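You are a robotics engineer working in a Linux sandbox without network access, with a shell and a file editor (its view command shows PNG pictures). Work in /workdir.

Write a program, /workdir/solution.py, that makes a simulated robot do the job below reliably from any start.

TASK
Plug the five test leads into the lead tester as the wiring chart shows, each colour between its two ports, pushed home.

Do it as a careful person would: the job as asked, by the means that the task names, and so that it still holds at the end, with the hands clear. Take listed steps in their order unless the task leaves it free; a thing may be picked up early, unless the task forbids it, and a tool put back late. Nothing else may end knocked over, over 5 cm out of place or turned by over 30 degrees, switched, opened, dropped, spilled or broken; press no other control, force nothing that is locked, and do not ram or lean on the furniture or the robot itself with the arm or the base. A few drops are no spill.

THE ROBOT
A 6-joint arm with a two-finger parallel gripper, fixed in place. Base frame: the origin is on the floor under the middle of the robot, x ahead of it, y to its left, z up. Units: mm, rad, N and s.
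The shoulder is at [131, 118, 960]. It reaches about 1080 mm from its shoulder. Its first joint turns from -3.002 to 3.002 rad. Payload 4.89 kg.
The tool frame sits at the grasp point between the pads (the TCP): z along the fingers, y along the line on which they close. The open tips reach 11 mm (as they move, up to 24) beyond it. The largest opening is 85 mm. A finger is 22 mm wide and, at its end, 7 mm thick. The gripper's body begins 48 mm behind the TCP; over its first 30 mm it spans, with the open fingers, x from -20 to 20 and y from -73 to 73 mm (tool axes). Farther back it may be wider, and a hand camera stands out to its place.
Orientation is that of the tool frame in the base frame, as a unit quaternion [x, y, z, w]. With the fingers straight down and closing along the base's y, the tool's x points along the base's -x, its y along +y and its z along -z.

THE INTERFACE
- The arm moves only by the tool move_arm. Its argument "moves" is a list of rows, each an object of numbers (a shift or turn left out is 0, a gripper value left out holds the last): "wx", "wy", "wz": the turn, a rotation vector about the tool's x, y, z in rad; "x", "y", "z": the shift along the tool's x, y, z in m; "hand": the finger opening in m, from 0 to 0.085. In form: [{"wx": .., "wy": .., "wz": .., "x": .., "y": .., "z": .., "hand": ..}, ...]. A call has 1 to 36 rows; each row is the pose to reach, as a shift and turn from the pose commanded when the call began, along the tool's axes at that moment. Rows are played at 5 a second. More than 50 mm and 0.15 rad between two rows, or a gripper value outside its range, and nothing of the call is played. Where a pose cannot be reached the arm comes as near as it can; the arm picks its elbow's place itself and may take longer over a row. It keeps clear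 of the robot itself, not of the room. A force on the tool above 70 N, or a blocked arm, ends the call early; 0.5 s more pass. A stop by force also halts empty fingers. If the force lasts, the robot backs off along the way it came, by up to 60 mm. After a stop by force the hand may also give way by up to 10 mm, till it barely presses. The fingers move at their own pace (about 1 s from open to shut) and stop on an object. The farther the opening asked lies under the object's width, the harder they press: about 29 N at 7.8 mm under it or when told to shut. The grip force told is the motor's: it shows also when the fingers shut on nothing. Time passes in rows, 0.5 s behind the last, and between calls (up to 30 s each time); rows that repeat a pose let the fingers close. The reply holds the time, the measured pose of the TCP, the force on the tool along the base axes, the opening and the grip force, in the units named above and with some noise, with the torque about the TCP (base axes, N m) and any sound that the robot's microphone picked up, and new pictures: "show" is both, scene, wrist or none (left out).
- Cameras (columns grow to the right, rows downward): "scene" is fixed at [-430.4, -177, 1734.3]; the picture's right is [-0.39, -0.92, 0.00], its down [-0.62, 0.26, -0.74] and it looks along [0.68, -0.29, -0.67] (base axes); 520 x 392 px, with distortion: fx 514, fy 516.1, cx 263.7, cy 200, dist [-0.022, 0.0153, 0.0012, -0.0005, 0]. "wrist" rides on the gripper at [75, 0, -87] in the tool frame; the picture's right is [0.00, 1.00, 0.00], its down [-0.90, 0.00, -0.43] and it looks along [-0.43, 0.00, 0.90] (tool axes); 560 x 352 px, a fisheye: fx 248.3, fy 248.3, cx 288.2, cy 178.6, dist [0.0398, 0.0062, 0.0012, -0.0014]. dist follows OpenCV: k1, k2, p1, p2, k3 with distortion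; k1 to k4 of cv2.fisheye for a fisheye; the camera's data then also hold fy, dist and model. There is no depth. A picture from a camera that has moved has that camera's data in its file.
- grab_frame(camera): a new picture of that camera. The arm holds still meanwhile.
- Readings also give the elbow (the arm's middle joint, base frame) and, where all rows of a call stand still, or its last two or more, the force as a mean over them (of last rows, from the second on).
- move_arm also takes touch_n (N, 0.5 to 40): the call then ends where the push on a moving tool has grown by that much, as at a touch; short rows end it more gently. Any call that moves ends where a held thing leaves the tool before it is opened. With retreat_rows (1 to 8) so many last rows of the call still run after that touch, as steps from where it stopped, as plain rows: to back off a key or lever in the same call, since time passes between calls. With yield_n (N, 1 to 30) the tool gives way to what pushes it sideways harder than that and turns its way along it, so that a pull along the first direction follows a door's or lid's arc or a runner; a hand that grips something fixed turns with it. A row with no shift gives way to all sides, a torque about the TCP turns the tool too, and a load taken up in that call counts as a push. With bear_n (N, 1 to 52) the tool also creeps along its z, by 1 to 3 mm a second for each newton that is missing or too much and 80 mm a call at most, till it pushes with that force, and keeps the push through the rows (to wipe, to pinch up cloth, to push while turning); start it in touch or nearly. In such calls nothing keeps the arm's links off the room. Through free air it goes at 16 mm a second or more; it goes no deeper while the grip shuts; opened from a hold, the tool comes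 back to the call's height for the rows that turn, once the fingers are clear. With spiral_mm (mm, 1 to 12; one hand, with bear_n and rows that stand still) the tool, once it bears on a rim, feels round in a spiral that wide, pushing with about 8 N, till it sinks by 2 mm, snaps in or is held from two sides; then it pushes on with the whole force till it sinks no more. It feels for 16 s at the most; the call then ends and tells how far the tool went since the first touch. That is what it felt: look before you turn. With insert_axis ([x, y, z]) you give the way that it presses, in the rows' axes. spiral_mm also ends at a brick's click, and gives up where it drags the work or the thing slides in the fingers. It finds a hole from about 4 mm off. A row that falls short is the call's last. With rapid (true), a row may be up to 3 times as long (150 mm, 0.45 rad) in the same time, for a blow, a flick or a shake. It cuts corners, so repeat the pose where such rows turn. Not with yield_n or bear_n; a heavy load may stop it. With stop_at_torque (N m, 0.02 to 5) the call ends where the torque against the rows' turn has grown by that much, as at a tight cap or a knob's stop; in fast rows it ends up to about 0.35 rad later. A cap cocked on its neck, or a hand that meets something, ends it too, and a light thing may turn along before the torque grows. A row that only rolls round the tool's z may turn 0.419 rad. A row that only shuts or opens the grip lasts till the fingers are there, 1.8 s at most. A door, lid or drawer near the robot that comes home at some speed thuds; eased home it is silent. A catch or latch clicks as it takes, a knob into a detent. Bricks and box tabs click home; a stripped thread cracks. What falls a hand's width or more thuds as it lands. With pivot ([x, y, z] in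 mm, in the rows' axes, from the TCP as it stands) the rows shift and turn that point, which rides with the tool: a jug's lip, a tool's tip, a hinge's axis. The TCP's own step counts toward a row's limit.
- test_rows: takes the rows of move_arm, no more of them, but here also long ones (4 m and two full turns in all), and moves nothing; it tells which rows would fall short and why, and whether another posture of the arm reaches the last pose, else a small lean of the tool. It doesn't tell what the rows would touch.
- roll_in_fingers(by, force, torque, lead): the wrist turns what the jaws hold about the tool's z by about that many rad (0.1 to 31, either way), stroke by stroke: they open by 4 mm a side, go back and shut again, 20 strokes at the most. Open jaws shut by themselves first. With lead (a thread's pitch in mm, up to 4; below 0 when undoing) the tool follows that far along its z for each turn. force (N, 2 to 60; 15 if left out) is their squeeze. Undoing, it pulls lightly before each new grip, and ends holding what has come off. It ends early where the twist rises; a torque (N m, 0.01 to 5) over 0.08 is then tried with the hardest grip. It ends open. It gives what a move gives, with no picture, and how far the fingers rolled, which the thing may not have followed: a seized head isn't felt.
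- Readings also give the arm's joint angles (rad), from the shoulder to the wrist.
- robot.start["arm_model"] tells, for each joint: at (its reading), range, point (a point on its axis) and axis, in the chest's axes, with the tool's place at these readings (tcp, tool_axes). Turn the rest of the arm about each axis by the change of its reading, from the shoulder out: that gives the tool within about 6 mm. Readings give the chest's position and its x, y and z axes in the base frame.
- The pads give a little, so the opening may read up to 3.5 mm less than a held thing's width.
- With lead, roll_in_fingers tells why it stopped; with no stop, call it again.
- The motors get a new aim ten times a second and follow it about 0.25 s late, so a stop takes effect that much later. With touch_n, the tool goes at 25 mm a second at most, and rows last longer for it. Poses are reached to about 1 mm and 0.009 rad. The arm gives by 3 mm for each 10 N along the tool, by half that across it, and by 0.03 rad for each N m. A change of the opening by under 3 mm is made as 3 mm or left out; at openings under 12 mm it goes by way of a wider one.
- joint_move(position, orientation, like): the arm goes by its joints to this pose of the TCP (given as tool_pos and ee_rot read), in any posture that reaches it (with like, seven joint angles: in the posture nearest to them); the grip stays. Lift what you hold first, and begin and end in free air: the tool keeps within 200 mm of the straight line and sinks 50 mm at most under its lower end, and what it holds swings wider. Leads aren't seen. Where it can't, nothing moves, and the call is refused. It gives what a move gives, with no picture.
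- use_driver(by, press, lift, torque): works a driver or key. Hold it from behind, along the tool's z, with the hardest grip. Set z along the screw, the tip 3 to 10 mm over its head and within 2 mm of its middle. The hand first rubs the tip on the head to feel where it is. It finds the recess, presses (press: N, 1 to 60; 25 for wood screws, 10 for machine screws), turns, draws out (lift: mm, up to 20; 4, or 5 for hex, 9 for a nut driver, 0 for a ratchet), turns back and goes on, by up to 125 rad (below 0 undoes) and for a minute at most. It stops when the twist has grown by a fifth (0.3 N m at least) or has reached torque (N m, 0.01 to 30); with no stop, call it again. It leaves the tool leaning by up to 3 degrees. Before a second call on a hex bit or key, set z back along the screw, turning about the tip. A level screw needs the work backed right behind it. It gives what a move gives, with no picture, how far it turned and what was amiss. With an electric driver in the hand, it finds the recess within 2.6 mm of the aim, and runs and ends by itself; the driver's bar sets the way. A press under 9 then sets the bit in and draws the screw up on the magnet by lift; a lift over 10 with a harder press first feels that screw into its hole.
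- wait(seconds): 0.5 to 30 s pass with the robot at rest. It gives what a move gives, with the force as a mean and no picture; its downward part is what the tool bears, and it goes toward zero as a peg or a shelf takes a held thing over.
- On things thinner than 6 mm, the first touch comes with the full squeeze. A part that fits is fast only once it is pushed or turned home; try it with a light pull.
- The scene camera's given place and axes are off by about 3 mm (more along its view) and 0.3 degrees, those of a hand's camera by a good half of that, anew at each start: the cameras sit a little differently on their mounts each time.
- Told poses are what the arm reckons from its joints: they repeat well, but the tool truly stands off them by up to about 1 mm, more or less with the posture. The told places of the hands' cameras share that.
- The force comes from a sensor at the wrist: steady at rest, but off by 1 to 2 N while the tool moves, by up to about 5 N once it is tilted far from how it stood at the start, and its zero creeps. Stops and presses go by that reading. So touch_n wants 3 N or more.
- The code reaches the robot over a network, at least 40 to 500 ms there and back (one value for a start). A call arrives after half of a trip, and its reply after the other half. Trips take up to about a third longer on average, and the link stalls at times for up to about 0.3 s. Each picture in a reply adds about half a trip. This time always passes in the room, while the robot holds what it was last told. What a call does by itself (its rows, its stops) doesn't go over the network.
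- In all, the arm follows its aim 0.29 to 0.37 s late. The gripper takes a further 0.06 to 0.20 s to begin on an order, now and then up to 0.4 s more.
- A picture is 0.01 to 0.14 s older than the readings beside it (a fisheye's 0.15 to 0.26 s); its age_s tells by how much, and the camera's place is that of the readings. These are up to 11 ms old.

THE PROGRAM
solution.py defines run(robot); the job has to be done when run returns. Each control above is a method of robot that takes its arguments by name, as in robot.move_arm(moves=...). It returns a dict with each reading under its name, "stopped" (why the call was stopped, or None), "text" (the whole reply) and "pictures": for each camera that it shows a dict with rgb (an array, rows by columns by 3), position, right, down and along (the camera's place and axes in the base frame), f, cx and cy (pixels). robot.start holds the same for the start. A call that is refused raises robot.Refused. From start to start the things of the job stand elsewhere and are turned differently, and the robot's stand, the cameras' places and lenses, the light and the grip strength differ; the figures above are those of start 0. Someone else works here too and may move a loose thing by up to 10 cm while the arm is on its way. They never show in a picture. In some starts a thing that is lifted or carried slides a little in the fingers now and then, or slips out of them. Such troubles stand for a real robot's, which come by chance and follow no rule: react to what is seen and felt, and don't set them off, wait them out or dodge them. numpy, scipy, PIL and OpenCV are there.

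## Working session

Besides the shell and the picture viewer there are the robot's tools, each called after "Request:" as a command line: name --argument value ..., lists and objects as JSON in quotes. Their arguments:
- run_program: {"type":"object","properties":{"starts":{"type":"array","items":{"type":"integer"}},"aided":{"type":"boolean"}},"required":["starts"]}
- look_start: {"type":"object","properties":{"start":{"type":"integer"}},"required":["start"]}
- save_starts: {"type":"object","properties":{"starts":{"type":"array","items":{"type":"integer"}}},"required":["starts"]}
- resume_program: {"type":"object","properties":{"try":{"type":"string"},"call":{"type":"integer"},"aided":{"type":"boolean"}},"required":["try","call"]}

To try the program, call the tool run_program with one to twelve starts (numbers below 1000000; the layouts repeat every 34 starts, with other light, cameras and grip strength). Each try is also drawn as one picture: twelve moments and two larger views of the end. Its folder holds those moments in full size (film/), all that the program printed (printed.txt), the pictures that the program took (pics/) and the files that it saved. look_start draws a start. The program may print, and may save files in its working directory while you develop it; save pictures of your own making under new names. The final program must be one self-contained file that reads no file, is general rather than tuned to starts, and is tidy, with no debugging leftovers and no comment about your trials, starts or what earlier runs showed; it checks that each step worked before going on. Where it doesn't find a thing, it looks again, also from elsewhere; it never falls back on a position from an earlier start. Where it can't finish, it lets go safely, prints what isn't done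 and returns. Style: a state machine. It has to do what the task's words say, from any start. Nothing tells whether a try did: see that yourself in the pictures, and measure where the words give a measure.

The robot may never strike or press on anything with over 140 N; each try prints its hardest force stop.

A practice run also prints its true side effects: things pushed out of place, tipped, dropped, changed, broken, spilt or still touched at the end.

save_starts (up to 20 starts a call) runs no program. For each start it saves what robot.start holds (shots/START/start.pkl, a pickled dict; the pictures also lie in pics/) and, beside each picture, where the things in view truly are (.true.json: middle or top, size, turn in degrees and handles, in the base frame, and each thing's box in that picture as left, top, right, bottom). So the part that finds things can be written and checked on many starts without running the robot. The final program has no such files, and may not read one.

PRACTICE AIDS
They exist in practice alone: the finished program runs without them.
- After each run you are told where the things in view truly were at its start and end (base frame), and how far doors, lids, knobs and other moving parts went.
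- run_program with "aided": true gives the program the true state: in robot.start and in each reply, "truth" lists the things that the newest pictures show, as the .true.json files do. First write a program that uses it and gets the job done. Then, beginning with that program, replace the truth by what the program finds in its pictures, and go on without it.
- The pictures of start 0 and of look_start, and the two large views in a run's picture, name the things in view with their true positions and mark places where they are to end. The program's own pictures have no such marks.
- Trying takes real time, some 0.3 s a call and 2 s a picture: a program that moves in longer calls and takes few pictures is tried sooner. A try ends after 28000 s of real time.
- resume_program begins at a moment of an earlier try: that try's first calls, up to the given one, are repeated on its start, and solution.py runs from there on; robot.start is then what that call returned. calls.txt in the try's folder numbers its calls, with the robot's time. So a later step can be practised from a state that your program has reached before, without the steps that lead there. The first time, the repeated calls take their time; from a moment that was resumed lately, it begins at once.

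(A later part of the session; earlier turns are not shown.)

```bash
cd /workdir; ls; ls runs | tail -30; wc -l src/*.py; cat src/build.sh
```

```text
pics
runs
shots
solution.py
src
start0
tmp
022_start27
023_start27
024_start27
025_start27
026_start27
027_start1020
027_start1021
027_start1023
027_start1028
027_start1037
027_start1041
027_start1046
027_start1049
027_start1050
027_start1051
027_start1052
027_start1053
028_start1049
029_start1049
030_start1049
031_start1051
032_start1049
033_start1049
034_start1049
035_start1049
036_start1050
037_start1049
038_start1049
039_start1049
040_start1020
   219 src/a_head.py
    64 src/b_edges.py
   117 src/c_tester.py
   226 src/d_plugs.py
    74 src/dev.py
    54 src/e_cords.py
   379 src/f_plan.py
   118 src/g_arm.py
   545 src/h_job.py
  1722 src/sol.py
  3518 total
cd /workdir/src; cat [a-z]_*.py > sol.py; python3 -m py_compile sol.py
if [ "$1" = dev ]; then cat sol.py dev.py > /workdir/solution.py; fi
if [ "$1" = final ]; then cp sol.py /workdir/solution.py; fi
```

```bash
cd /workdir/src; cat h_job.py
```

```text
# ---------------------------------------------------------------- the job

class Job:
    """A state machine: each state is a method that returns the next one, or None at the end."""

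    ROUNDS = 60
    PUSHES = 4
    PRESSES = 2
    FAULTS = 5

    def __init__(self, robot):
        self.robot = robot
        self.arm = Arm(robot)
        self.wiring = None
        self.filled = {}
        self.loose, self.views, self.mirages = [], [], []
        self.plug = self.port = self.grasp = self.held = None
        self.face = Pose()
        self.unsure = self.wary = False
        self.rounds = self.pushes = self.faults = 0
        self.parked = None
        self.failed_grasps = {colour: [] for colour in COLOURS}
        self.places_left = {colour: [] for colour in COLOURS}
        self.setbacks, self.rolls, self.presses = Counter(), Counter(), Counter()

    def run(self):
        state = self.find_tester
        while state:
            try:
                state = state()
            except (self.robot.Refused, ArithmeticError, LookupError, ValueError, cv2.error) as fault:
                state = self.after_fault(state, fault)

    def after_fault(self, state, fault):
        """After a refused call or a reckoning that failed: lays down what is held and begins afresh."""
        print(f"Fault in {state.__name__}: {fault}")
        self.faults += 1
        if state == self.finish:
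            return self.report
        if self.arm.grips and state not in (self.press, self.release, self.abandon):
            return self.abandon if state == self.park else self.park
        if self.faults > self.FAULTS:
            return self.finish if self.wiring else self.report
        return self.abandon if self.wiring else self.find_tester

    def abandon(self):
        self.let_go(25)
        return self.survey

    # ---- finding things

    def find_tester(self):
        self.wiring, tried = None, []
        for _ in range(4):
            self.arm.frame = Pose()
            self.arm.move(tool_pose(self.robot.start), hand=85)
            picture = self.robot.grab_frame(camera="scene")["pictures"]["scene"]
            guesses = tester_guesses(View(picture), (300, 0), 1150, (720, 770, 820, 870, 920),
                                     np.radians(np.arange(0, 360, 3)))
            guess = next(pose for _, pose in guesses
                         if all(np.linalg.norm(pose.step_to(old) / [80, 80, 200, 1, 1, 0.3]) > 1 for old in tried))
            tried.append(guess)
            if self.confirm_tester(guess):
                return self.feel_height
        print("The tester was not found.")
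        return self.report

    def confirm_tester(self, guess):
        """Looks at the guessed place from afar, then from near; makes the tester's frame the arm's."""
        arm = self.arm
        arm.frame, arm.camera_error = guess, np.zeros(3)
        far = Pose((230, 0, 240), hand_axes(lean=0.7))
        if arm.slack(far) < 10:
            return False
        view = arm.look(far.shifted([0, 0, max(arm.pose.p[2] - 260, 0)]), far, hand=85)
        heights, headings = LID + np.arange(-70, 71, 10), np.radians(np.arange(-10, 11, 2))
        score, rough = tester_guesses(view, (0, 0), 360, heights, headings)[0]
        fit = fit_tester([view], rough, 10, (5, 5, 4, 3, 2, 1.5, 1.5))
        if score < 0.45 or fit.quality < 0.45:
            return False
        arm.frame = arm.frame @ fit.pose
        fit = fit_tester([arm.look(Pose((60, 0, 110), hand_axes(lean=0.25)))], Pose(), 5, (5, 4, 3, 2, 1.5, 1.5))
        if fit.quality < 0.45:
            return False
        arm.frame = arm.frame @ Pose(fit.pose.p, turn(z=fit.pose.heading))
        return True

    def feel_height(self):
        """Touches the bare part of the tester's lid with both fingers, to learn how far off the camera's height is."""
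        arm = self.arm
        touch = Pose((-45, 0, LID + FINGER_TIP), hand_axes())
        arm.move(touch.shifted([0, 0, 45]), hand=25, hold=1)
        arm.move(touch.shifted([0, 0, 12]), pace=10, hold=2)
        if not arm.move(touch.shifted([0, 0, -10]), touch_n=3, pace=0.7) and arm.reply["stopped"]:
            arm.correct_camera([0, 0, arm.pose.p[2] - touch.p[2]])
        arm.move(touch.shifted([0, 0, 60]))
        return self.read_wiring

    def read_wiring(self):
        for x, y, z, lean in ((-40, 0, 270, 0.55), (-20, 50, 260, 0.7), (-20, -50, 260, 0.7),
                              (60, 0, 280, 0.75), (-70, 0, 280, 0.4), (150, 0, 240, 0.85)):
            pose = self.arm.in_reach(Pose((x, y, z), hand_axes(lean=lean)), np.array([-215, 0, 93]))
            self.wiring = read_chart(self.arm.look(Pose((max(x, 40), y, z), pose.R), pose))
            if self.wiring:
                print("Wiring:", ", ".join(f"{colour} {PORT_NAMES[a]}-{PORT_NAMES[b]}"
                                           for colour, (a, b) in self.wiring.items()))
                return self.survey
        print("The wiring chart could not be read.")
        return self.report

    def look_from(self, places):
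        """Views from these (x, y, z, lean), beginning at the end that is nearer."""
        if abs(self.arm.pose.p[1] - places[0][1]) > abs(self.arm.pose.p[1] - places[-1][1]):
            places = places[::-1]
        views = []
        for x, y, z, lean in places:
            target = np.array([x - lean * (z - TABLE), y, TABLE])
            pose = self.arm.in_reach(Pose((x, y, z), hand_axes(lean=lean)), target)
            views.append(self.arm.look(pose, hand=85, **({"touch_n": 5} if self.wary else {})))
        return views

    @property
    def seated(self):
        return list(self.filled.values())

    def open_ports(self, colour):
        return [port for port in self.wiring[colour] if port not in self.filled]

    def read_ports(self, views):
        """Notes which ports hold their plug; where that is news, it takes a closer look first."""
        views = [trued(view) for view in views]
        for colour, ports in self.wiring.items():
            for port in ports:
                plug = fit_seated(views, colour, port)
                if plug.seen != (port in self.filled) or (plug.seen and sticks_out(plug) > 2):
                    y = PORT_Y[port]
                    close = self.look_from([(25, y - 50, 90, 0.1), (-25, y, 95, 0), (25, y + 50, 90, 0.1)])
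                    plug = fit_seated([trued(view) for view in close], colour, port)
                if plug.seen and (sticks_out(plug) < 1.5 or self.presses[port] < self.PRESSES):
                    self.filled[port] = plug
                elif self.filled.pop(port, None):
                    print(f"Port {PORT_NAMES[port]} has lost its plug.")

    def needs_pressing(self, tolerance):
        """Picks a filled port whose plug sticks out, if there is one."""
        self.port = next((port for port, plug in self.filled.items()
                          if sticks_out(plug) > tolerance and self.presses[port] < self.PRESSES), None)
        return self.port is not None

    def survey(self):
        """Checks the ports and finds the loose plugs."""
        self.rounds += 1
        if self.rounds > self.ROUNDS:
            return self.finish
        shift = 25 * (self.rounds % 3 - 1)
        self.views = self.look_from([(85, shift - 135, 150, -0.05), (175, shift, 160, 0.1),
                                     (85, shift + 150, 150, -0.05)])
        if all(fit_face(view).support < 20 for view in self.views):
            self.rounds += 10
            return self.find_tester
        self.read_ports(self.views)
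        if len(self.filled) == len(PORT_Y):
            return self.check_all
        if self.needs_pressing(2):
            return self.press
        self.loose = self.find_loose(self.views)
        return self.choose if self.loose else self.search

    def search(self):
        """Looks farther out for the missing plugs; failing that, follows the cords from their seated mates."""
        for places in ([(250, -140, 150, -0.1), (300, 0, 160, 0), (250, 140, 150, -0.1)],
                       [(70, -300, 130, 0), (170, -260, 130, 0.1)], [(70, 290, 130, 0), (170, 250, 130, 0.1)]):
            self.arm.move(hand=0, hold=1)
            views = self.look_from(places)
            self.views += views
            self.loose = self.find_loose(views)
            if self.loose:
                return self.choose
        self.rounds += 3
        ends = [far_end(self.views, mate) for mate in self.seated if self.open_ports(mate.colour)]
        self.loose = [end for end in ends if end]
        if not self.loose:
            self.mirages.clear()
        return self.choose if self.loose else self.survey

    def find_loose(self, views):
        """The loose plugs in these views, but for doubtful ones where a close look has shown none."""
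        wanted = {colour: len(self.open_ports(colour)) for colour in COLOURS}
        return [plug for plug in find_plugs(views, wanted, self.seated)
                if plug.sure or all(np.linalg.norm(plug.pose.p - place) > 25 for place in self.mirages)]

    def trace_cords(self, views):
        plugs = [plug for plug in self.loose + self.seated if plug.seen]
        ends = Counter(plug.colour for plug in plugs)
        for plug in plugs:
            plug.cord = trace_cord(views, plug, CORD_LENGTH / ends[plug.colour] + 10)

    def planner(self, plug):
        return GraspPlanner(self.arm, plug, self.loose, self.seated, self.failed_grasps[plug.colour])

    def choose(self):
        def effort(plug, port):
            grasp = self.planner(plug).direct(port, limit=6, most=200)
            return grasp.cost if grasp else 6

        def reluctance(plug):
            return (1.5 * max(self.setbacks[plug.colour] - 1, 0) + 8 * max(0.6 - plug.quality, 0)
                    - 3 * (plug.colour == self.parked))

        self.trace_cords(self.views)
        self.wary = not all(plug.seen for plug in self.loose)
        self.plug, self.port = next_move(self.loose, self.seated, self.wiring, effort, reluctance)
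        self.parked = None
        return self.inspect

    def inspect(self):
        """Looks closely at the chosen plug and plans how to take it."""
        colour, (x, y, z) = self.plug.colour, self.plug.pose.p
        low = max(z + 85, 55)
        views = self.look_from([(max(x + 15, 55), y - 55, low, 0.2), (x - 55, y, LID + 42, 0),
                                (max(x + 15, 55), y + 55, low, 0.2)])
        others = [other for other in self.loose if other is not self.plug]
        plug = fit_plug(views, colour, [self.plug.pose, Pose((x, y, TABLE + 6), turn(z=self.plug.pose.heading))]
                        + lying_starts(views[1], self.plug.pose)[4:])
        if not plug.sure:
            plug = max([plug] + find_plugs(views, {colour: 1}, others + self.seated), key=lambda plug: plug.quality)
        moved = self.plug.sure and np.linalg.norm(plug.pose.p - self.plug.pose.p) > 5
        if plug.quality < 0.42 or moved:
            if self.plug.seen and self.setbacks[colour] < 2:
                return self.set_back(f"the {colour} plug is not where it was seen")
        if plug.quality < 0.42:
            plug = replace(self.plug, quality=0.0)
            self.mirages.append(plug.pose.p)
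        views += self.views
        self.loose = [plug] + [self.looked_at_again(views, other) for other in others]
        self.plug = plug
        self.trace_cords(views)
        self.grasp = self.planner(plug).best(self.port)
        return self.take if self.grasp else self.set_back(f"no way to take the {colour} plug")

    def looked_at_again(self, views, plug):
        if np.linalg.norm(plug.pose.p - self.plug.pose.p) > 80:
            return plug
        again = fit_plug(views, plug.colour, [plug.pose])
        return again if again.quality > 0.45 else plug

    def set_back(self, why):
        print("Trying again:", why)
        self.setbacks[self.plug.colour] += 1
        return self.survey

    # ---- moving a plug

    def take(self):
        arm, grasp = self.arm, self.grasp
        self.failed_grasps[self.plug.colour].append(grasp.tool)
        if not self.reach_down(grasp):
            return self.give_up("the fingers met something on their way down")
        arm.move(hand=0, hold=1)
        self.held = held_pose(arm.pose, grasp.plug)
        self.pushes = 0
        rolled = abs(self.plug.roll) > 0.2
        wedged = not grasp.on_cord and arm.width > 16 and plug_points(self.plug.pose)[:, 0].min() < 5
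        self.unsure = rolled or wedged
        if wedged:
            arm.move(arm.pose.shifted([10, 0, 0]), touch_n=6, pace=3, hold=2)
        if rolled and 15.7 < arm.width < 18.2:
            self.square_up()
        narrowest, widest = (1.5, 5.5) if grasp.on_cord else (8, 20.5 if rolled else 17)
        if not narrowest < arm.width < widest:
            return self.give_up("the fingers shut on something else")
        if not self.lift():
            return self.give_up("the plug was caught or slipped on its way up")
        if self.plug.hangs:
            return self.haul
        return self.carry if self.holds_plug and can_go_home(self.held, 1) else self.park

    def square_up(self):
        """Sets a plug that is held askew flat on the table, and takes it deeper.

        Meanwhile the fingers open too little for its cord to roll it back.
        """
        arm = self.arm
        here = arm.pose @ self.held
        flat = Pose(np.r_[here.p[:2], TABLE + 5.6], turn(z=here.heading))
        tool = self.tool_for(flat)
        lowest = tool.apply([(-PAD, 0, FINGER_TIP), (PAD, 0, FINGER_TIP)])[:, 2].min()
        if arm.move(tool.shifted([0, 0, 7]), touch_n=8, pace=3) and lowest > TABLE + 1:
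            arm.move(tool, touch_n=5, pace=2)
            arm.move(hand=17.8, hold=1)
            arm.move(tool.shifted([0, 0, TABLE + 1 - lowest]), touch_n=6, pace=2)
            arm.move(hand=0, hold=1)
            self.held = held_pose(arm.pose, flat)

    @property
    def holds_plug(self):
        return 14 < self.arm.width < 16

    def reach_down(self, grasp):
        """Brings the open fingers round what they are to take; they may come to rest a little high."""
        arm = self.arm
        first = grasp.hover if grasp.entry is None else grasp.hover.shifted(grasp.entry)
        above = first.shifted(-42 * first.R[:, 2])
        high = arm.in_reach(above.shifted([0, 0, max(LID + 37 - above.p[2], 0)]), first.p)
        arm.move(high, above, hand=grasp.opening if grasp.entry is None else 0, hold=2)
        if grasp.entry is not None:
            if not arm.move(first, grasp.hover, touch_n=6, pace=4):
                return False
            arm.move(hand=grasp.opening, hold=1)
        if arm.move(grasp.tool, touch_n=6, pace=4):
            return True
        short = arm.pose.p[2] - grasp.tool.p[2]
        return short < 4.5 and arm.move(grasp.tool.shifted([0, 0, short + 0.7]))

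    def give_up(self, why):
        """Lets go; till the next plug is chosen the arm moves warily, in case a cord hangs on the hand."""
        self.let_go(self.grasp.opening)
        self.wary = True
        return self.set_back(why)

    def lift(self):
        """Raises the plug: back along the way in, out from under the filled ports, and up."""
        tool, grasp = self.arm.pose, self.grasp
        away = np.zeros(3) if grasp.entry is None else np.r_[max(grasp.entry[0], 0), grasp.entry[1:]]
        x, y, z = (plug_points(self.plug.pose) + away).T
        under = np.abs(y[:, None] - PORT_Y[list(self.filled)]).min(1, initial=99) < 13
        if z.mean() > TABLE + 25:
            away[0] = max(15 - x.min(), 0)
        else:
            away += [max(33 - x[under].min(initial=99), 0), 0, 10]
        return self.arm.move(tool.shifted(away), tool.shifted(away - 25 * tool.R[:, 2]),
                             touch_n=6 if away[2] else 14, pace=4)

    def tool_for(self, plug_pose):
        return plug_pose @ self.held.inverse()

    def carry(self):
        """Takes the plug over the other leads to a place before its port."""
        arm = self.arm
        here = arm.pose @ self.held
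        y = PORT_Y[self.port]
        height = np.interp(abs(y - here.p[1]), (60, 250), (30, 60))
        way = [Pose((max(here.p[0], 65), here.p[1], height), turn(z=here.heading)), Pose((70, y, height))]
        if not arm.move(*(arm.in_reach(self.tool_for(pose), pose.p) for pose in way), touch_n=7, pace=20):
            return self.lost_or_caught
        return self.align

    def lost_or_caught(self):
        return self.park if self.arm.width > 8 else self.give_up(f"the {self.plug.colour} plug got away")

    def align(self):
        """Measures the held plug and the port in one picture, with the plug just beside the port.

        Where the plug may have shifted in the fingers, its nose first feels for the tester's face.
        """
        arm, colour = self.arm, self.plug.colour
        side = 1 if self.port in (0, 5) or (self.port not in (4, 9) and self.port + 1 not in self.filled) else -1
        y = PORT_Y[self.port] + 11 * side
        spread = np.array([4, 2, 0.6, 0.02, 0.1, 0.02])
        if self.unsure:
            if arm.move(self.tool_for(Pose((NOSE_TIP + 22, y + 3 * side, 4))), touch_n=4, pace=5):
                if arm.move(self.tool_for(Pose((NOSE_TIP - 14, y + 3 * side, 4))), touch_n=4, pace=1.5):
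                    return self.lost_or_caught
            gap = self.face.local((arm.pose @ self.held).apply([-NOSE_TIP, 0, 0]))[0]
            self.held = self.held.stepped(np.array([-gap, 0, 0, 0, 0, 0]))
            spread = np.array([0.3, 2, 8, 0.02, 0.3, 0.02])
        eye = self.held.local([75, 0, -87]) - [-NOSE_TIP, 0, 3.6]
        view = arm.look(self.tool_for(Pose((NOSE_TIP + 20, y, 20 * eye[2] / eye[0] - 1))), pace=20)
        if not self.holds_plug:
            return self.lost_or_caught
        face = fit_face(view, 2)
        self.face = face.pose if face.support > 15 else Pose()
        expected = arm.pose @ self.held
        plug = fit_held(view, colour, expected, spread)
        moved = expected.step_to(plug.pose)
        if not self.unsure and (plug.quality < 0.35 or abs(moved[0]) > 3 or abs(moved[4]) > 0.12):
            self.unsure = True
            return self.align
        if plug.quality > 0.45:
            # The pads centre the plug, so what shows to the side of them is the camera's error.
            arm.correct_camera(-arm.pose.local(plug.pose.p)[1] * arm.pose.R[:, 1])
        self.held = arm.pose.inverse() @ plug.pose
        if plug.quality < 0.25 or foreign_cord_on(view, plug) or not can_go_home(self.held, 0):
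            return self.park
        return self.push

    def depth(self):
        """How far the held plug's nose is in the port."""
        return -self.face.local((self.arm.pose @ self.held).apply([-NOSE_TIP, 0, 0]))[0]

    def at_port(self, depth, y=0.0, z=0.0, tip=0.0):
        """The tool's pose with the nose this deep in the port, shifted and tipped about the nose's end."""
        end = Pose((-depth, PORT_Y[self.port] + y, z), turn(y=tip))
        return self.tool_for(self.face @ end @ Pose((NOSE_TIP, 0, 0)))

    def push(self):
        arm = self.arm
        self.pushes += 1
        miss = (0, 0, 1.2, -1.2)[self.pushes - 1]
        arm.move(self.at_port(-12, z=miss), self.at_port(-4, z=miss), pace=10, hold=2)
        arm.move(self.at_port(19, z=miss), touch_n=20, pace=1.5)
        if "snap" in arm.heard or (self.holds_plug and self.depth() > 1 and self.work_in()):
            return self.release
        arm.move(self.at_port(-15), pace=5, hold=1)
        self.unsure = True
        return self.align if self.holds_plug and self.pushes < self.PUSHES else self.lost_or_caught

    def work_in(self):
        """Rocks a plug that has stuck part way, under a steady push; True once it snaps home."""
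        for tip, y, z in ((0, 0, 0), (0.07, 0, 0), (-0.07, 0, 0), (0, 0, 1.5), (0, 0, -1.5), (0, 1.5, 0), (0, -1.5, 0)):
            self.arm.move(self.at_port(min(self.depth(), 8) + 9, y, z, tip), pace=2, hold=1)
            if "snap" in self.arm.heard:
                self.arm.move(self.at_port(15), pace=2, hold=1)
                self.arm.move(self.at_port(self.depth()), pace=3, hold=1)
                return True
        return False

    def release(self):
        colour = self.plug.colour
        self.let_go(25)
        self.filled[self.port] = Plug(colour, home_pose(self.port), 1.0)
        self.failed_grasps[colour].clear()
        self.places_left[colour].clear()
        self.setbacks[colour] = self.presses[self.port] = 0
        print(f"The {colour} plug is in port {PORT_NAMES[self.port]}.")
        return self.survey

    def let_go(self, opening):
        """Opens the fingers and draws them back above the tester, shaking off a cord that catches on them."""
        arm = self.arm
        arm.move(hand=opening, hold=1)
        start = arm.pose
        back = start.shifted(-50 * start.R[:, 2])
        high = arm.in_reach(back.shifted([0, 0, max(LID + 42 - back.p[2], 0)]), start.apply([0, 0, 20]))
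        low = start.shifted(-15 * start.R[:, 2])
        for aside in (15, -15):
            if arm.move(back, high, touch_n=4.5, pace=10):
                return
            arm.move(low, low.shifted(aside * low.R[:, 1]), hand=45, touch_n=8, pace=5)
        arm.move(back, high, touch_n=25, pace=10)

    def haul(self):
        """Draws a cord that hangs over the table's end back, as far as the seated plug at its other end allows."""
        arm, cord = self.arm, self.plug.cord
        free = CORD_STEP * len(cord) + COLLAR_END - self.grasp.behind
        end = Pose(cord[-1] + [0.4 * free, 0.8 * free, 45], arm.pose.R)
        if arm.move(Pose(np.r_[arm.pose.p[:2], end.p[2]], end.R), end, touch_n=4, pace=6):
            arm.move(end.shifted([0, 0, -35]), touch_n=4, pace=5)
        return self.give_up(f"the {self.plug.colour} lead hung over the table's end")

    def park(self):
        """Lays the plug down where there is room."""
        arm, plug = self.arm, self.plug
        self.parked = plug.colour
        self.places_left[plug.colour].append(plug.pose.p)
        spot = free_spot(plug, self.grasp, self.port, self.loose, self.seated, self.places_left[plug.colour])
        if plug.on_edge:
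            self.rolls[plug.colour] += 1
        tool = next(filter(self.can_lay, self.ways_to_lay(spot)), None)
        if tool:
            level = arm.in_reach(Pose(tool.p + [0, 0, 48] - 15 * spot.R[:, 0], hand_axes(tool.heading, 0.2)), spot.p)
            up = arm.pose.shifted([max(50 - arm.pose.p[0], 0), 0, max(level.p[2] - arm.pose.p[2], 0)])
            if arm.move(up, level, touch_n=6, pace=20):
                if plug.on_edge and not self.grasp.on_cord and self.rolls[plug.colour] % 4 == 3:
                    self.straighten(spot)
                if arm.move(level, tool.shifted([0, 0, 22]), touch_n=9, pace=20):
                    arm.move(tool, touch_n=5, pace=4)
        return self.give_up(f"the {plug.colour} plug was laid down to be taken afresh")

    def straighten(self, spot):
        """Draws the cord just taut, upwards and away from its seated plug.

        That takes out the bends that it has kept, and leaves one that tips a plug from its narrow side.
        """
        rise = 0.5
        for mate in self.seated:
            if mate.colour == self.plug.colour:
                anchor = mate.pose.apply([COLLAR_END, 0, 0])
                ahead, left, _ = anchor - spot.p
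                axes = turn(z=np.clip(np.arctan2(left, ahead), -MOST_HEADING, MOST_HEADING))
                slack, taut = (self.tool_for(Pose(anchor + length * axes @ [-np.cos(rise), 0, np.sin(rise)], axes))
                               for length in (310, CORD_LENGTH + 25))
                if abs(slack.heading) <= MOST_HEADING + 0.1 and self.arm.move(slack, touch_n=3.5, pace=10):
                    self.arm.move(taut, touch_n=3, pace=3)

    def can_lay(self, tool):
        """Whether the arm reaches this pose and keeps off the tester there."""
        return (self.arm.slack(tool.shifted(-60 * tool.R[:, 2])) > 12 and abs(tool.heading) < MOST_HEADING
                and overlap(tool.local(tester_points()), self.grasp.opening, 3).max() < -2
                and tool.apply([0, 0, -180])[0] > 30 + 60 * abs(tool.R[2, 1]))

    def ways_to_lay(self, spot):
        """Tool poses that lay the plug on a spot, best first; one held by its narrow sides is tipped over."""
        rolls, swing = [0.0], 0.0
        if 10.5 < self.arm.width < 13.5 and self.plug.on_edge:
            count = self.rolls[self.plug.colour]
            tip = np.copysign(1.0, -self.plug.roll) * (-1 if count % 4 == 0 else 1)
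            rolls, swing = [tip, -tip, 0.0], (0.7, 0, -0.7)[count % 3]
        outline = [(x, side * y, z) for x in (-PAD, PAD) for side in (-1, 1)
                   for y, z in ((22, FINGER_TIP), (47, -17), (72, -60))]
        lean = -np.arcsin(self.tool_for(Pose()).R[2, 0])
        less_lean = Pose(R=turn(y=lean - np.clip(lean, -0.3, 0.4)))
        for roll, yaw in itertools.product(rolls, (swing, 0, -0.6, 0.6, -1.2, 1.2, -1.8, 1.8)):
            tool = self.tool_for(spot @ Pose(R=turn(z=yaw) @ turn(x=roll))) @ less_lean
            lowest = min(tool.apply(outline)[:, 2].min() - 3, plug_points(tool @ self.held)[:, 2].min() - 1)
            yield tool.shifted([0, 0, TABLE - lowest])

    # ---- checking

    def press(self):
        """Takes hold of a plug that has crept out of its port, and pushes it home again."""
        arm, plug = self.arm, self.filled[self.port]
        self.presses[self.port] += 1
        axes = hand_axes(lean=0.25)
        point = (plug.pose.p[0] + 8, PORT_Y[self.port], 0)
        tool = Pose(point + axes @ [0, 0, 5 - FINGER_TIP], axes)
        if self.reach_down(Grasp(tool, tool, 25, 8)):
            arm.move(hand=0, hold=1)
            if self.holds_plug:
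                arm.move(tool.shifted([-sticks_out(plug) - 10, 0, 0]), touch_n=18, pace=1.5)
        self.let_go(25)
        return self.check_all if len(self.filled) == len(PORT_Y) else self.survey

    def check_all(self):
        self.read_ports(self.look_from([(10, y, 95, 0.1) for y in (-170, -60, 60, 170)]))
        if len(self.filled) < len(PORT_Y):
            return self.survey
        return self.press if self.needs_pressing(0.7) else self.finish

    def finish(self):
        self.arm.move(Pose((130, 0, 200), hand_axes(lean=0.2)), hand=85)
        return self.report

    def report(self):
        if not self.wiring:
            print("Not done: plugging in the five leads.")
            return None
        missing = [f"{colour} to {PORT_NAMES[port]}" for colour in COLOURS for port in self.open_ports(colour)]
        missing += [f"pushing {PORT_NAMES[port]} home" for port, plug in self.filled.items() if sticks_out(plug) > 1.5]
        print("Not done: " + ", ".join(missing) if missing else "All five leads are plugged in.")
        return None


def run(robot):
    Job(robot).run()
```

```bash
cd /workdir/src; cat a_head.py d_plugs.py e_cords.py
```

```text
"""Plugs five test leads into the lead tester as its wiring chart shows.

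Once the tester is found, all work is done in its frame: the origin lies on its face, midway
along the row of ports; x points out of the face, y from the digits to the letters, z up.
A plug's frame has x towards its cord and y across its wide side, so that a plug which is
home has the tester's axes. Lengths are in mm, angles in rad.
"""
import itertools
from collections import Counter
from dataclasses import dataclass, replace
from functools import cache, cached_property

import cv2
import numpy as np
from scipy.signal import find_peaks
from scipy.spatial import cKDTree
from scipy.spatial.transform import Rotation

COLOURS = ("yellow", "blue", "red", "green", "black")
PORT_NAMES = "12345ABCDE"
PORT_Y = np.array([-208., -164., -120., -76., -32., 32., 76., 120., 164., 208.])
TABLE = -40.0
LID = 45.0
TESTER_HALF_LENGTH = 233.0
TESTER_DEPTH = 96.0
TABLE_END = -TESTER_HALF_LENGTH - 40

# A plug's parts as (middle along x, half sizes).
NOSE = (-13.75, (4.25, 5.0, 3.6))
BODY = (1.6, (11.1, 7.4, 5.6))
COLLAR = (15.3, (2.6, 6.55, 5.25))
NOSE_TIP = 18.5
COLLAR_END = 18.0
HOME = 9.5
CORD_LENGTH = 440.0

PAD = 11.0
FINGER_TIP = 24.0
MOST_HEADING = 2.2


# ---------------------------------------------------------------- geometry

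class Pose:
    def __init__(self, p=(0, 0, 0), R=np.eye(3)):
        self.p = np.array(p, float)
        self.R = np.array(R, float)

    def __matmul__(self, other):
        return Pose(self.apply(other.p), self.R @ other.R)

    def inverse(self):
        return Pose(-self.p @ self.R, self.R.T)

    def apply(self, points):
        return np.asarray(points) @ self.R.T + self.p

    def local(self, points):
        return (np.asarray(points) - self.p) @ self.R

    def shifted(self, by):
        return Pose(self.p + by, self.R)

    def stepped(self, step):
        return self @ Pose(step[:3], turn(*step[3:]))

    def step_to(self, other):
        return np.r_[self.local(other.p), Rotation.from_matrix(self.R.T @ other.R).as_rotvec()]

    @property
    def heading(self):
        return np.arctan2(self.R[1, 0], self.R[0, 0])


def turn(x=0.0, y=0.0, z=0.0):
    return cv2.Rodrigues(np.array([x, y, z], float))[0]


def hand_axes(heading=0.0, lean=0.0, roll=0.0):
    """Fingers down, the camera's side towards the heading and the hand leaning that way."""
    return turn(z=heading) @ turn(x=roll) @ turn(y=lean) @ np.diag([1.0, -1.0, -1.0])


def grid(*axes):
    return np.stack(np.meshgrid(*axes, indexing="ij"), -1)


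def disc(size):
    return cv2.getStructuringElement(cv2.MORPH_ELLIPSE, (size, size))


def hand_underside(y, opening):
    """How far the gripper reaches along the tool's z, at each distance y from its middle."""
    tip = np.interp(opening, (28, 55, 85), (FINGER_TIP, 21, 11))
    out = np.abs(y) - opening / 2
    finger = np.interp(out, (7.5, 8.5, 12, 14, 32, 36, 58, 59),
                       (0, -9, -9, -38, -41, -60, -85, -999)) + tip
    return np.where(out < 0, -45.0, finger)


# ---------------------------------------------------------------- pictures

class View:
    """A picture with its camera, placed in a frame of choice."""

    def __init__(self, picture, frame=Pose(), tool=None, opening=85.0):
        self.picture = picture
        self.frame = frame
        self.opening = opening
        left, _, right = np.linalg.svd(
            np.column_stack([picture["right"], picture["down"], picture["along"]]))
        self.camera = frame.inverse() @ Pose(picture["position"], left @ right)
        self.tool = tool and frame.inverse() @ tool

    def project(self, points):
        c, k = self.picture, self.picture["dist"]
        x, y, z = np.moveaxis(self.camera.local(points), -1, 0)
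        if c["model"] == "fisheye":
            r = np.maximum(np.hypot(x, y), 1e-6)
            angle = np.arctan2(r, z)
            a2 = angle * angle
            scale = angle * (1 + a2 * (k[0] + a2 * (k[1] + a2 * (k[2] + a2 * k[3])))) / r
            u, v, seen = x * scale, y * scale, angle < 1.08
        else:
            seen = z > np.hypot(x, y)
            x, y = x / np.where(seen, z, np.inf), y / np.where(seen, z, np.inf)
            r2 = x * x + y * y
            scale = 1 + r2 * (k[0] + r2 * (k[1] + r2 * k[4]))
            u = x * scale + 2 * k[2] * x * y + k[3] * (r2 + 2 * x * x)
            v = y * scale + k[2] * (r2 + 2 * y * y) + 2 * k[3] * x * y
        u, v = c["cx"] + c["f"] * u, c["cy"] + c.get("fy", c["f"]) * v
        rows, columns = c["rgb"].shape[:2]
        seen &= (u > 2) & (u < columns - 3) & (v > 2) & (v < rows - 3)
        return np.stack([u, v], -1), seen

    def clear_of_hand(self, points, margin=3.0):
        """Which points the gripper does not hide."""
        clear = np.ones(np.shape(points)[:-1], bool)
        if self.tool is None:
            return clear
        eye = self.tool.local(self.camera.p)
        ray = self.tool.local(points) - eye
        for x in (PAD + margin, 0.0, -PAD - margin):
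            part = (x - eye[0]) / np.minimum(ray[..., 0], -1e-6)
            y, z = np.abs(eye[1] + part * ray[..., 1]), eye[2] + part * ray[..., 2]
            reach = np.maximum(hand_underside(y + margin, self.opening),
                               hand_underside(np.maximum(y - 3 * margin, 0), self.opening))
            clear &= (part > 1) | (z > reach + margin)
        return clear

    def read(self, image, points):
        """The image's values at these points, and where they are seen."""
        pixels, seen = self.project(points)
        return sample(image, pixels), seen & self.clear_of_hand(points)

    @cached_property
    def balanced(self):
        """The picture in units of its usual grey."""
        rgb = cv2.GaussianBlur(self.picture["rgb"].astype(np.float32), (0, 0), 0.6) + 4
        rows, columns = rgb.shape[:2]
        middle = rgb[:rows // 2:3, columns // 5:-columns // 5:3].reshape(-1, 3)
        grey = middle.mean(1, keepdims=True)
        return rgb / (np.median(middle / grey, axis=0) * np.median(grey))

    @cached_property
    def channels(self):
        """Brightness, whiteness, and how much each pixel shows of each lead's colour."""
        grey = self.balanced.mean(2)
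        plain = np.float32((np.ptp(self.balanced, axis=2) < 0.15) & (grey > 0.5) & (grey < 1.35))
        usual = ((cv2.GaussianBlur(plain * grey, (0, 0), 14) + 0.02)
                 / (cv2.GaussianBlur(plain, (0, 0), 14) + 0.02))
        red, green, blue = np.moveaxis(self.balanced, -1, 0) / usual
        return {
            "grey": grey / usual,
            "white": np.minimum(np.minimum(red, green), blue),
            "warm": 1.3 * red - 0.8 * blue,
            "yellow": np.minimum(red, green) - blue,
            "blue": blue - np.maximum(red, green),
            "red": red - 1.2 * np.maximum(green, blue) + 0.2 * blue,
            "green": 1.5 * (green - np.maximum(red, blue)),
            "black": 1 - np.maximum(np.maximum(red, green), blue),
        }

    @cached_property
    def open_pixels(self):
        """Where the hand's camera sees the room: 1 there, 0 on the gripper and outside the lens."""
        c = self.picture
        rows, columns = c["rgb"].shape[:2]
        v, u = np.moveaxis(grid(np.arange(0, rows, 2) - c["cy"], np.arange(0, columns, 2) - c["cx"]), -1, 0) / c["f"]
        angle = np.hypot(u, v) / (1 + c["dist"][0] * (u * u + v * v))
        rays = np.stack([u, v, np.hypot(u, v) / np.tan(angle + 1e-9)], -1)
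        rays /= np.linalg.norm(rays, axis=-1, keepdims=True) + 1e-9
        clear = self.clear_of_hand(self.camera.apply(300 * rays)) & (angle < 1.08)
        return cv2.resize(np.float32(clear), (columns, rows))

    @cached_property
    def cord_signs(self):
        """For each lead, how much a pixel speaks for (+) or against (-) the middle of its cord."""
        channels = self.channels
        pixels_per_mm = self.picture["f"] / (self.camera.p[2] - TABLE - 15)
        signs = {colour: np.clip(channels[colour] / np.maximum(0.3, 0.6 * channels["grey"]) * 1.4 - 0.4, 0, 1)
                 for colour in COLOURS[:4]}
        things = np.max([*signs.values(), np.clip((channels["white"] - 1.15) / 0.2, 0, 1)], axis=0)
        # A black cord is a thin dark line with a gleam along its middle; shadows are paler.
        light = np.where(things > 0.3, np.float32(1), np.minimum(1 - channels["black"], 1.1))
        solid = cv2.morphologyEx(light, cv2.MORPH_OPEN, disc(2 * round(pixels_per_mm) + 1))
        ground = cv2.morphologyEx(solid, cv2.MORPH_CLOSE, disc(2 * round(6 * pixels_per_mm) + 1))
        signs["black"] = np.clip((0.88 - solid / ground) / 0.26, 0, 1)
        return {colour: cv2.GaussianBlur(np.maximum(sign, 0.35 * things) - 0.35, (0, 0), 1.2 * pixels_per_mm)
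                * self.open_pixels for colour, sign in signs.items()}


def sample(image, pixels):
    flat = pixels.reshape(-1, 2).astype(np.float32)
    padded = np.pad(flat, ((0, -len(flat) % 256), (0, 0))).reshape(-1, 256, 2)
    values = cv2.remap(image, padded, None, cv2.INTER_LINEAR, borderMode=cv2.BORDER_REPLICATE)
    return values.reshape(-1, *image.shape[2:])[:len(flat)].reshape(pixels.shape[:-1] + image.shape[2:])


# ---------------------------------------------------------------- plugs

def plug_edges():
    """Points on the edges of a plug's three boxes, with the two faces that meet there."""
    rows = []
    for part, (middle, half) in enumerate((NOSE, BODY, COLLAR)):
        for first, second, length in ((0, 1, 2), (1, 2, 0), (2, 0, 1)):
            count = 2 * max(1, round(half[length] / 3.5))
            for a, b, place in itertools.product((-1, 1), (-1, 1), (np.arange(count) + 0.5) / count * 2 - 1):
                one, other, along = np.eye(3)[[first, second, length]] * [[a], [b], [place]]
                rows.append(((one + other + along) * half + [middle, 0, 0], one, other, part))
    return tuple(np.array(column) for column in zip(*rows))


PLUG_EDGES = plug_edges()


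def ray_span(points, eye, box, grow):
    """Where the lines from points (0) to the eye (1) enter and leave a box."""
    ray = eye - points + 1e-9
    ends = (np.multiply.outer((-1, 1), np.add(box[1], grow))[:, None] + [box[0], 0, 0] - points) / ray
    return ends.min(0).max(1), ends.max(0).min(1)


def plug_outline(colour, with_nose=True, light="white"):
    points, one, other, part = PLUG_EDGES
    along = np.cross(one, other)
    channels = np.where(part == 2, colour, light)

    def outline(eye, up):
        sight = eye - points
        sight /= np.linalg.norm(sight, axis=1, keepdims=True)
        facing = np.stack([(sight * one).sum(1), (sight * other).sum(1)])
        sign = (facing[0] > 0) * 1.0 - (facing[1] > 0)
        lighter = (one - other) @ up
        crease = (facing.min(0) > 0.25) & (part == 1) & (np.abs(lighter) > 0.5)
        sign[crease] = np.sign(lighter[crease])
        for index, box in enumerate((NOSE, BODY, COLLAR)):
            if index == 0 and not with_nose:
                sign[part == 0] = 0
                continue
            enter, leave = ray_span(points, eye, box, 0.3)
            crossed = (part != index) & (enter < leave)
            white_on_white = (part < 2) & (index < 2)
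            sign[crossed & (white_on_white | (leave > 0.008))] = 0
        keep = sign != 0
        return points[keep], along[keep] * sign[keep, None], channels[keep]

    return outline


@dataclass
class Plug:
    colour: str
    pose: Pose
    quality: float
    cord: np.ndarray = None

    @property
    def seen(self):
        return self.quality > 0.36

    @property
    def sure(self):
        return self.quality > 0.55

    @property
    def hangs(self):
        """Whether it is known only by a cord that runs off the table's end."""
        return not self.seen and self.cord[0, 1] < TABLE_END + 25

    @property
    def roll(self):
        """How far it is rolled off its wide side, within a quarter turn either way."""
        return (np.arctan2(self.pose.R[2, 1], self.pose.R[2, 2]) + np.pi / 2) % np.pi - np.pi / 2

    @property
    def on_edge(self):
        return abs(self.roll) > 0.6


def upright(pose):
    """A plug looks and fits the same upside down."""
    return pose if pose.R[2, 2] >= 0 else pose.stepped(np.array([0, 0, 0, np.pi, 0, 0]))


def colour_mask(view, colour):
    low, high = (0.38, 0.55) if colour == "black" else (0.12, 0.35)
    return np.clip((view.channels[colour] - low) / (high - low), 0, 1)


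def plug_patterns(step, headings):
    """What a plug looks like from above at each heading: its white part, and its collar."""
    span = np.arange(-27, 27.1, step)
    x, y, _ = np.stack([grid(span, span, [0]).reshape(-1, 3) @ turn(z=heading) for heading in headings]).T
    body = ((abs(x - 1) < 10) & (abs(y) < 6.5)) | ((abs(x + 13) < 4) & (abs(y) < 4))
    around = (abs(x + 5) < 20) & (abs(y) < 15) & ((abs(y) > 11) | (x < -21))
    collar = (abs(x - 16) < 2.5) & (abs(y) < 5.5)
    body, around, collar = (np.float32(part / part.sum(0)) for part in (body, around, collar))
    return len(span), body - 0.6 * around, collar - 1.3 * around


def plug_guesses(view, colours, most=4):
    """Places where the view shows a white body next to a collar, as (score, colour, pose on the table)."""
    step, headings = 1.5, np.radians(np.arange(0, 360, 10))
    size, body, collar = plug_patterns(step, headings)
    plane = grid(np.arange(-50, 480, step), np.arange(-480, 480, step), [TABLE + 6])[:, :, 0]
    pixels, seen = view.project(plane)
    seen[seen] = view.clear_of_hand(plane[seen])
    white = sample(np.clip((view.channels["white"] - 1.05) / 0.3, 0, 1), pixels) * np.float32(seen)
    likely = (cv2.blur(white, (7, 7)) > 0.45) & (cv2.blur(white, (size, size)) < 0.65)

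    def response(image, pattern, where):
        windows = np.lib.stride_tricks.sliding_window_view(np.pad(image, size // 2), (size, size))
        return np.maximum(windows[where].reshape(-1, size * size) @ pattern, 0)

    guesses = []
    for colour in colours:
        mask = sample(colour_mask(view, colour), pixels) * np.float32(seen)
        where = likely & (cv2.dilate(cv2.blur(mask, (3, 3)), disc(25)) > 0.4)
        scores, places = response(white, body, where) * response(mask, collar, where), plane[where]
        for _ in range(most):
            if not scores.size or scores.max() < 0.14:
                break
            place, heading = np.unravel_index(scores.argmax(), scores.shape)
            guesses.append((scores.max(), colour, Pose(places[place], turn(z=headings[heading]))))
            scores[np.linalg.norm(places - places[place], axis=1) < 11] = 0
    return guesses


def fit_plug(views, colour, starts, reaches=(4, 3, 2.5, 2, 1.5, 1.5)):
    """The best fit of a plug from several starting poses."""
    outline = plug_outline(colour)
    spread = (6, 6, 6, 0.3, 0.2, 0.3)
    rough = sorted((fit_shape(views, outline, start, spread, reaches[:3]) for start in starts),
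                   key=lambda fit: -fit.quality)
    best = max((fit_shape(views, outline, fit.pose, spread, reaches[2:]) for fit in rough[:3]),
               key=lambda fit: fit.quality)
    return Plug(colour, upright(best.pose), best.quality)


def lying_starts(view, pose):
    """A guess on the table, also raised towards the camera and rolled."""
    ray = view.camera.p - pose.p
    raised = [pose.shifted(ray * height / ray[2]) for height in (0, 10, 22, 35)]
    return raised + [pose.shifted(ray * 2 / ray[2]) @ Pose(R=turn(x=roll)) for roll in (-0.75, 0.75, np.pi / 2)]


def hanging_starts(view, pose):
    """A guess on the table as a plug that is caught up in cords would look from there."""
    ray = view.camera.p - pose.p
    return [pose.shifted(ray * height / ray[2]) @ Pose(R=turn(z=yaw) @ turn(y=pitch) @ turn(x=roll))
            for height, (pitch, yaw), roll in itertools.product(
                (8, 17, 27, 40), ((0.5, 0), (-0.55, 0), (-1.1, -0.4), (-1.1, 0.4)), (0, np.pi / 2))]


def find_plugs(views, wanted, known):
    """The plugs in the views besides the known ones: at most wanted[colour] of each colour."""
    colours = [colour for colour in wanted if wanted[colour]]
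    guesses = sorted(((*guess, view) for view in views for guess in plug_guesses(view, colours)),
                     key=lambda guess: -guess[0])
    sure, fitted = [], []
    for starts, radius in ((lying_starts, np.inf), (hanging_starts, 290)):
        for _, colour, pose, view in guesses:
            spot = view.project(pose.p)[0]
            explained = any(plug.colour == colour and np.linalg.norm(view.project(plug.pose.p)[0] - spot) < 7
                            for plug in sure + known)
            complete = sum(plug.colour == colour for plug in sure) >= wanted[colour]
            if explained or complete or np.linalg.norm(pose.p) > radius:
                continue
            plug = fit_plug(views, colour, starts(view, pose))
            if is_new(plug, sure + known):
                fitted.append(plug)
                if plug.quality > 0.58:
                    sure.append(plug)
    plugs = []
    for plug in sorted(fitted, key=lambda plug: -plug.quality):
        if sum(other.colour == plug.colour for other in plugs) < wanted[plug.colour] and is_new(plug, plugs):
            plugs.append(plug)
    return plugs


def is_new(plug, known):
    """Whether a fit can be a loose plug, and not one of the known ones over again."""
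    x, y, z = plug.pose.p
    if not plug.seen or x < 4 or z < TABLE - 10 or (np.hypot(x, y) > 330 and not plug.sure):
        return False
    return all(np.linalg.norm(other.pose.p - plug.pose.p) > (10 if plug.sure or other.colour != plug.colour else 32)
               for other in known)


def home_pose(port):
    return Pose((HOME, PORT_Y[port], 0))


def fit_seated(views, colour, port):
    """The plug of this colour as it sits in this port."""
    home, outline = home_pose(port), plug_outline(colour, with_nose=False)
    fit = max((fit_shape(views, outline, home.shifted([out, 0, 0]), (4, 1, 0.5, 0.02, 0.04, 0.03),
                         (3, 2, 1.5, 1.5)) for out in (0, 5)), key=lambda fit: fit.quality)
    return Plug(colour, fit.pose, fit.quality)


def sticks_out(plug):
    """How much farther from the face a seated plug shows than one that is home."""
    return plug.pose.p[0] - HOME - 0.45


def fit_held(view, colour, expected, spread):
    """The plug between the fingers, seen against the tester's dark strip; it may have slid or tipped."""
    bare = View(view.picture, view.frame)
    outline = plug_outline(colour, light="warm")
    starts = [expected.stepped(np.array([shift * min(spread[0], 4), aside, shift * min(spread[2], 4), 0, tip, 0]))
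              for shift, aside, tip in itertools.product((0, -1, 1, -2.2, 2.2), (0, -2.7, 2.7), (0, -0.2, 0.2))]
    fit = max((fit_shape([bare], outline, start, spread, (5, 4, 3, 2, 1.5, 1.2, 1.2), expected) for start in starts),
              key=lambda fit: fit.quality)
    return Plug(colour, fit.pose, fit.quality)


def foreign_cord_on(view, plug):
    """Whether another lead's colour shows on the plug's white part."""
    pixels, _ = view.project(plug.pose.apply(grid(np.arange(-17, 11.), np.arange(-4, 4.1), [5])))
    return any((sample(view.channels[colour], pixels) > 0.3).mean() > 0.06
               for colour in COLOURS if colour not in (plug.colour, "black"))


# ---------------------------------------------------------------- cords

CORD_STEP = 5.0
BENDS = np.array([(np.cos(angle), np.sin(angle) * np.cos(side), np.sin(angle) * np.sin(side), cost)
                  for angle, count, cost in ((0, 1, 0), (0.17, 6, 0.03), (0.42, 8, 0.15), (0.95, 8, 0.6))
                  for side in np.arange(count) * 2 * np.pi / count])


def cord_evidence(views, colour, points):
    evidence = 0
    for view in views:
        pixels, seen = view.project(points)
        sign = seen * sample(view.cord_signs[colour], pixels)
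        evidence = evidence + np.interp(sign, (-0.35, 0, 0.25, 0.65), (-0.7, 0, 0.35, 0.55))
    return evidence / len(views)


def trace_cord(views, plug, length, beam=200):
    """Follows a plug's cord through the views, keeping the best few paths at each step."""
    paths = plug.pose.apply([[(COLLAR_END - CORD_STEP, 0, 0), (COLLAR_END, 0, 0)]])
    scores = np.zeros(1)
    for _ in range(int(length / CORD_STEP)):
        ahead = (paths[:, -1] - paths[:, -2]) / CORD_STEP
        left = np.cross([0.01, 0, 1], ahead)
        left /= np.linalg.norm(left, axis=1, keepdims=True)
        ways = np.einsum("bk,knj->nbj", BENDS[:, :3], np.stack([ahead, left, np.cross(ahead, left)]))
        ends = paths[:, -1, None] + CORD_STEP * ways
        earlier = np.diff(paths[:, -7:], axis=1)[:, :1] / CORD_STEP
        unlikely = (BENDS[:, 3] + 3 * ((ways * earlier).sum(2) < -0.4) + 0.6 * ways[..., 2] ** 4
                    + np.interp(ends[..., 2], (TABLE - 9, TABLE + 0.5, 8, 60), (3, 0, 0, 2)) + 3 * (ends[..., 0] < 2))
        total = (scores[:, None] + 2 * cord_evidence(views, plug.colour, ends) - unlikely).ravel()
        ends = ends.reshape(-1, 3)
        order = np.argsort(-total)
        _, first = np.unique(np.rint(ends[order] / 1.6) @ [1, 1e3, 1e6], return_index=True)
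        keep = order[np.sort(first)[:beam]]
        paths, scores = np.concatenate([paths[keep // len(BENDS)], ends[keep, None]], axis=1), total[keep]
    path = paths[0, 1:]
    path = path[:np.cumsum(cord_evidence(views, plug.colour, path) - 0.05).argmax() + 2]
    path[path[:, 2] < TABLE + 4, 2] = TABLE + 2
    return path


def far_end(views, plug):
    """The plug at the other end of this one's cord, as far as the cord alone tells and the table goes."""
    cord = trace_cord(views, plug, CORD_LENGTH)
    cord = cord[np.minimum.accumulate(cord[:, 1]) > TABLE_END][::-1]
    if len(cord) < 14:
        return None
    ahead, left, _ = cord[3] - cord[0]
    pose = Pose(cord[0], turn(z=np.arctan2(left, ahead))) @ Pose((-COLLAR_END, 0, 0))
    end = Plug(plug.colour, pose, 0.0, cord)
    return end if end.hangs or len(cord) >= 30 else None
```

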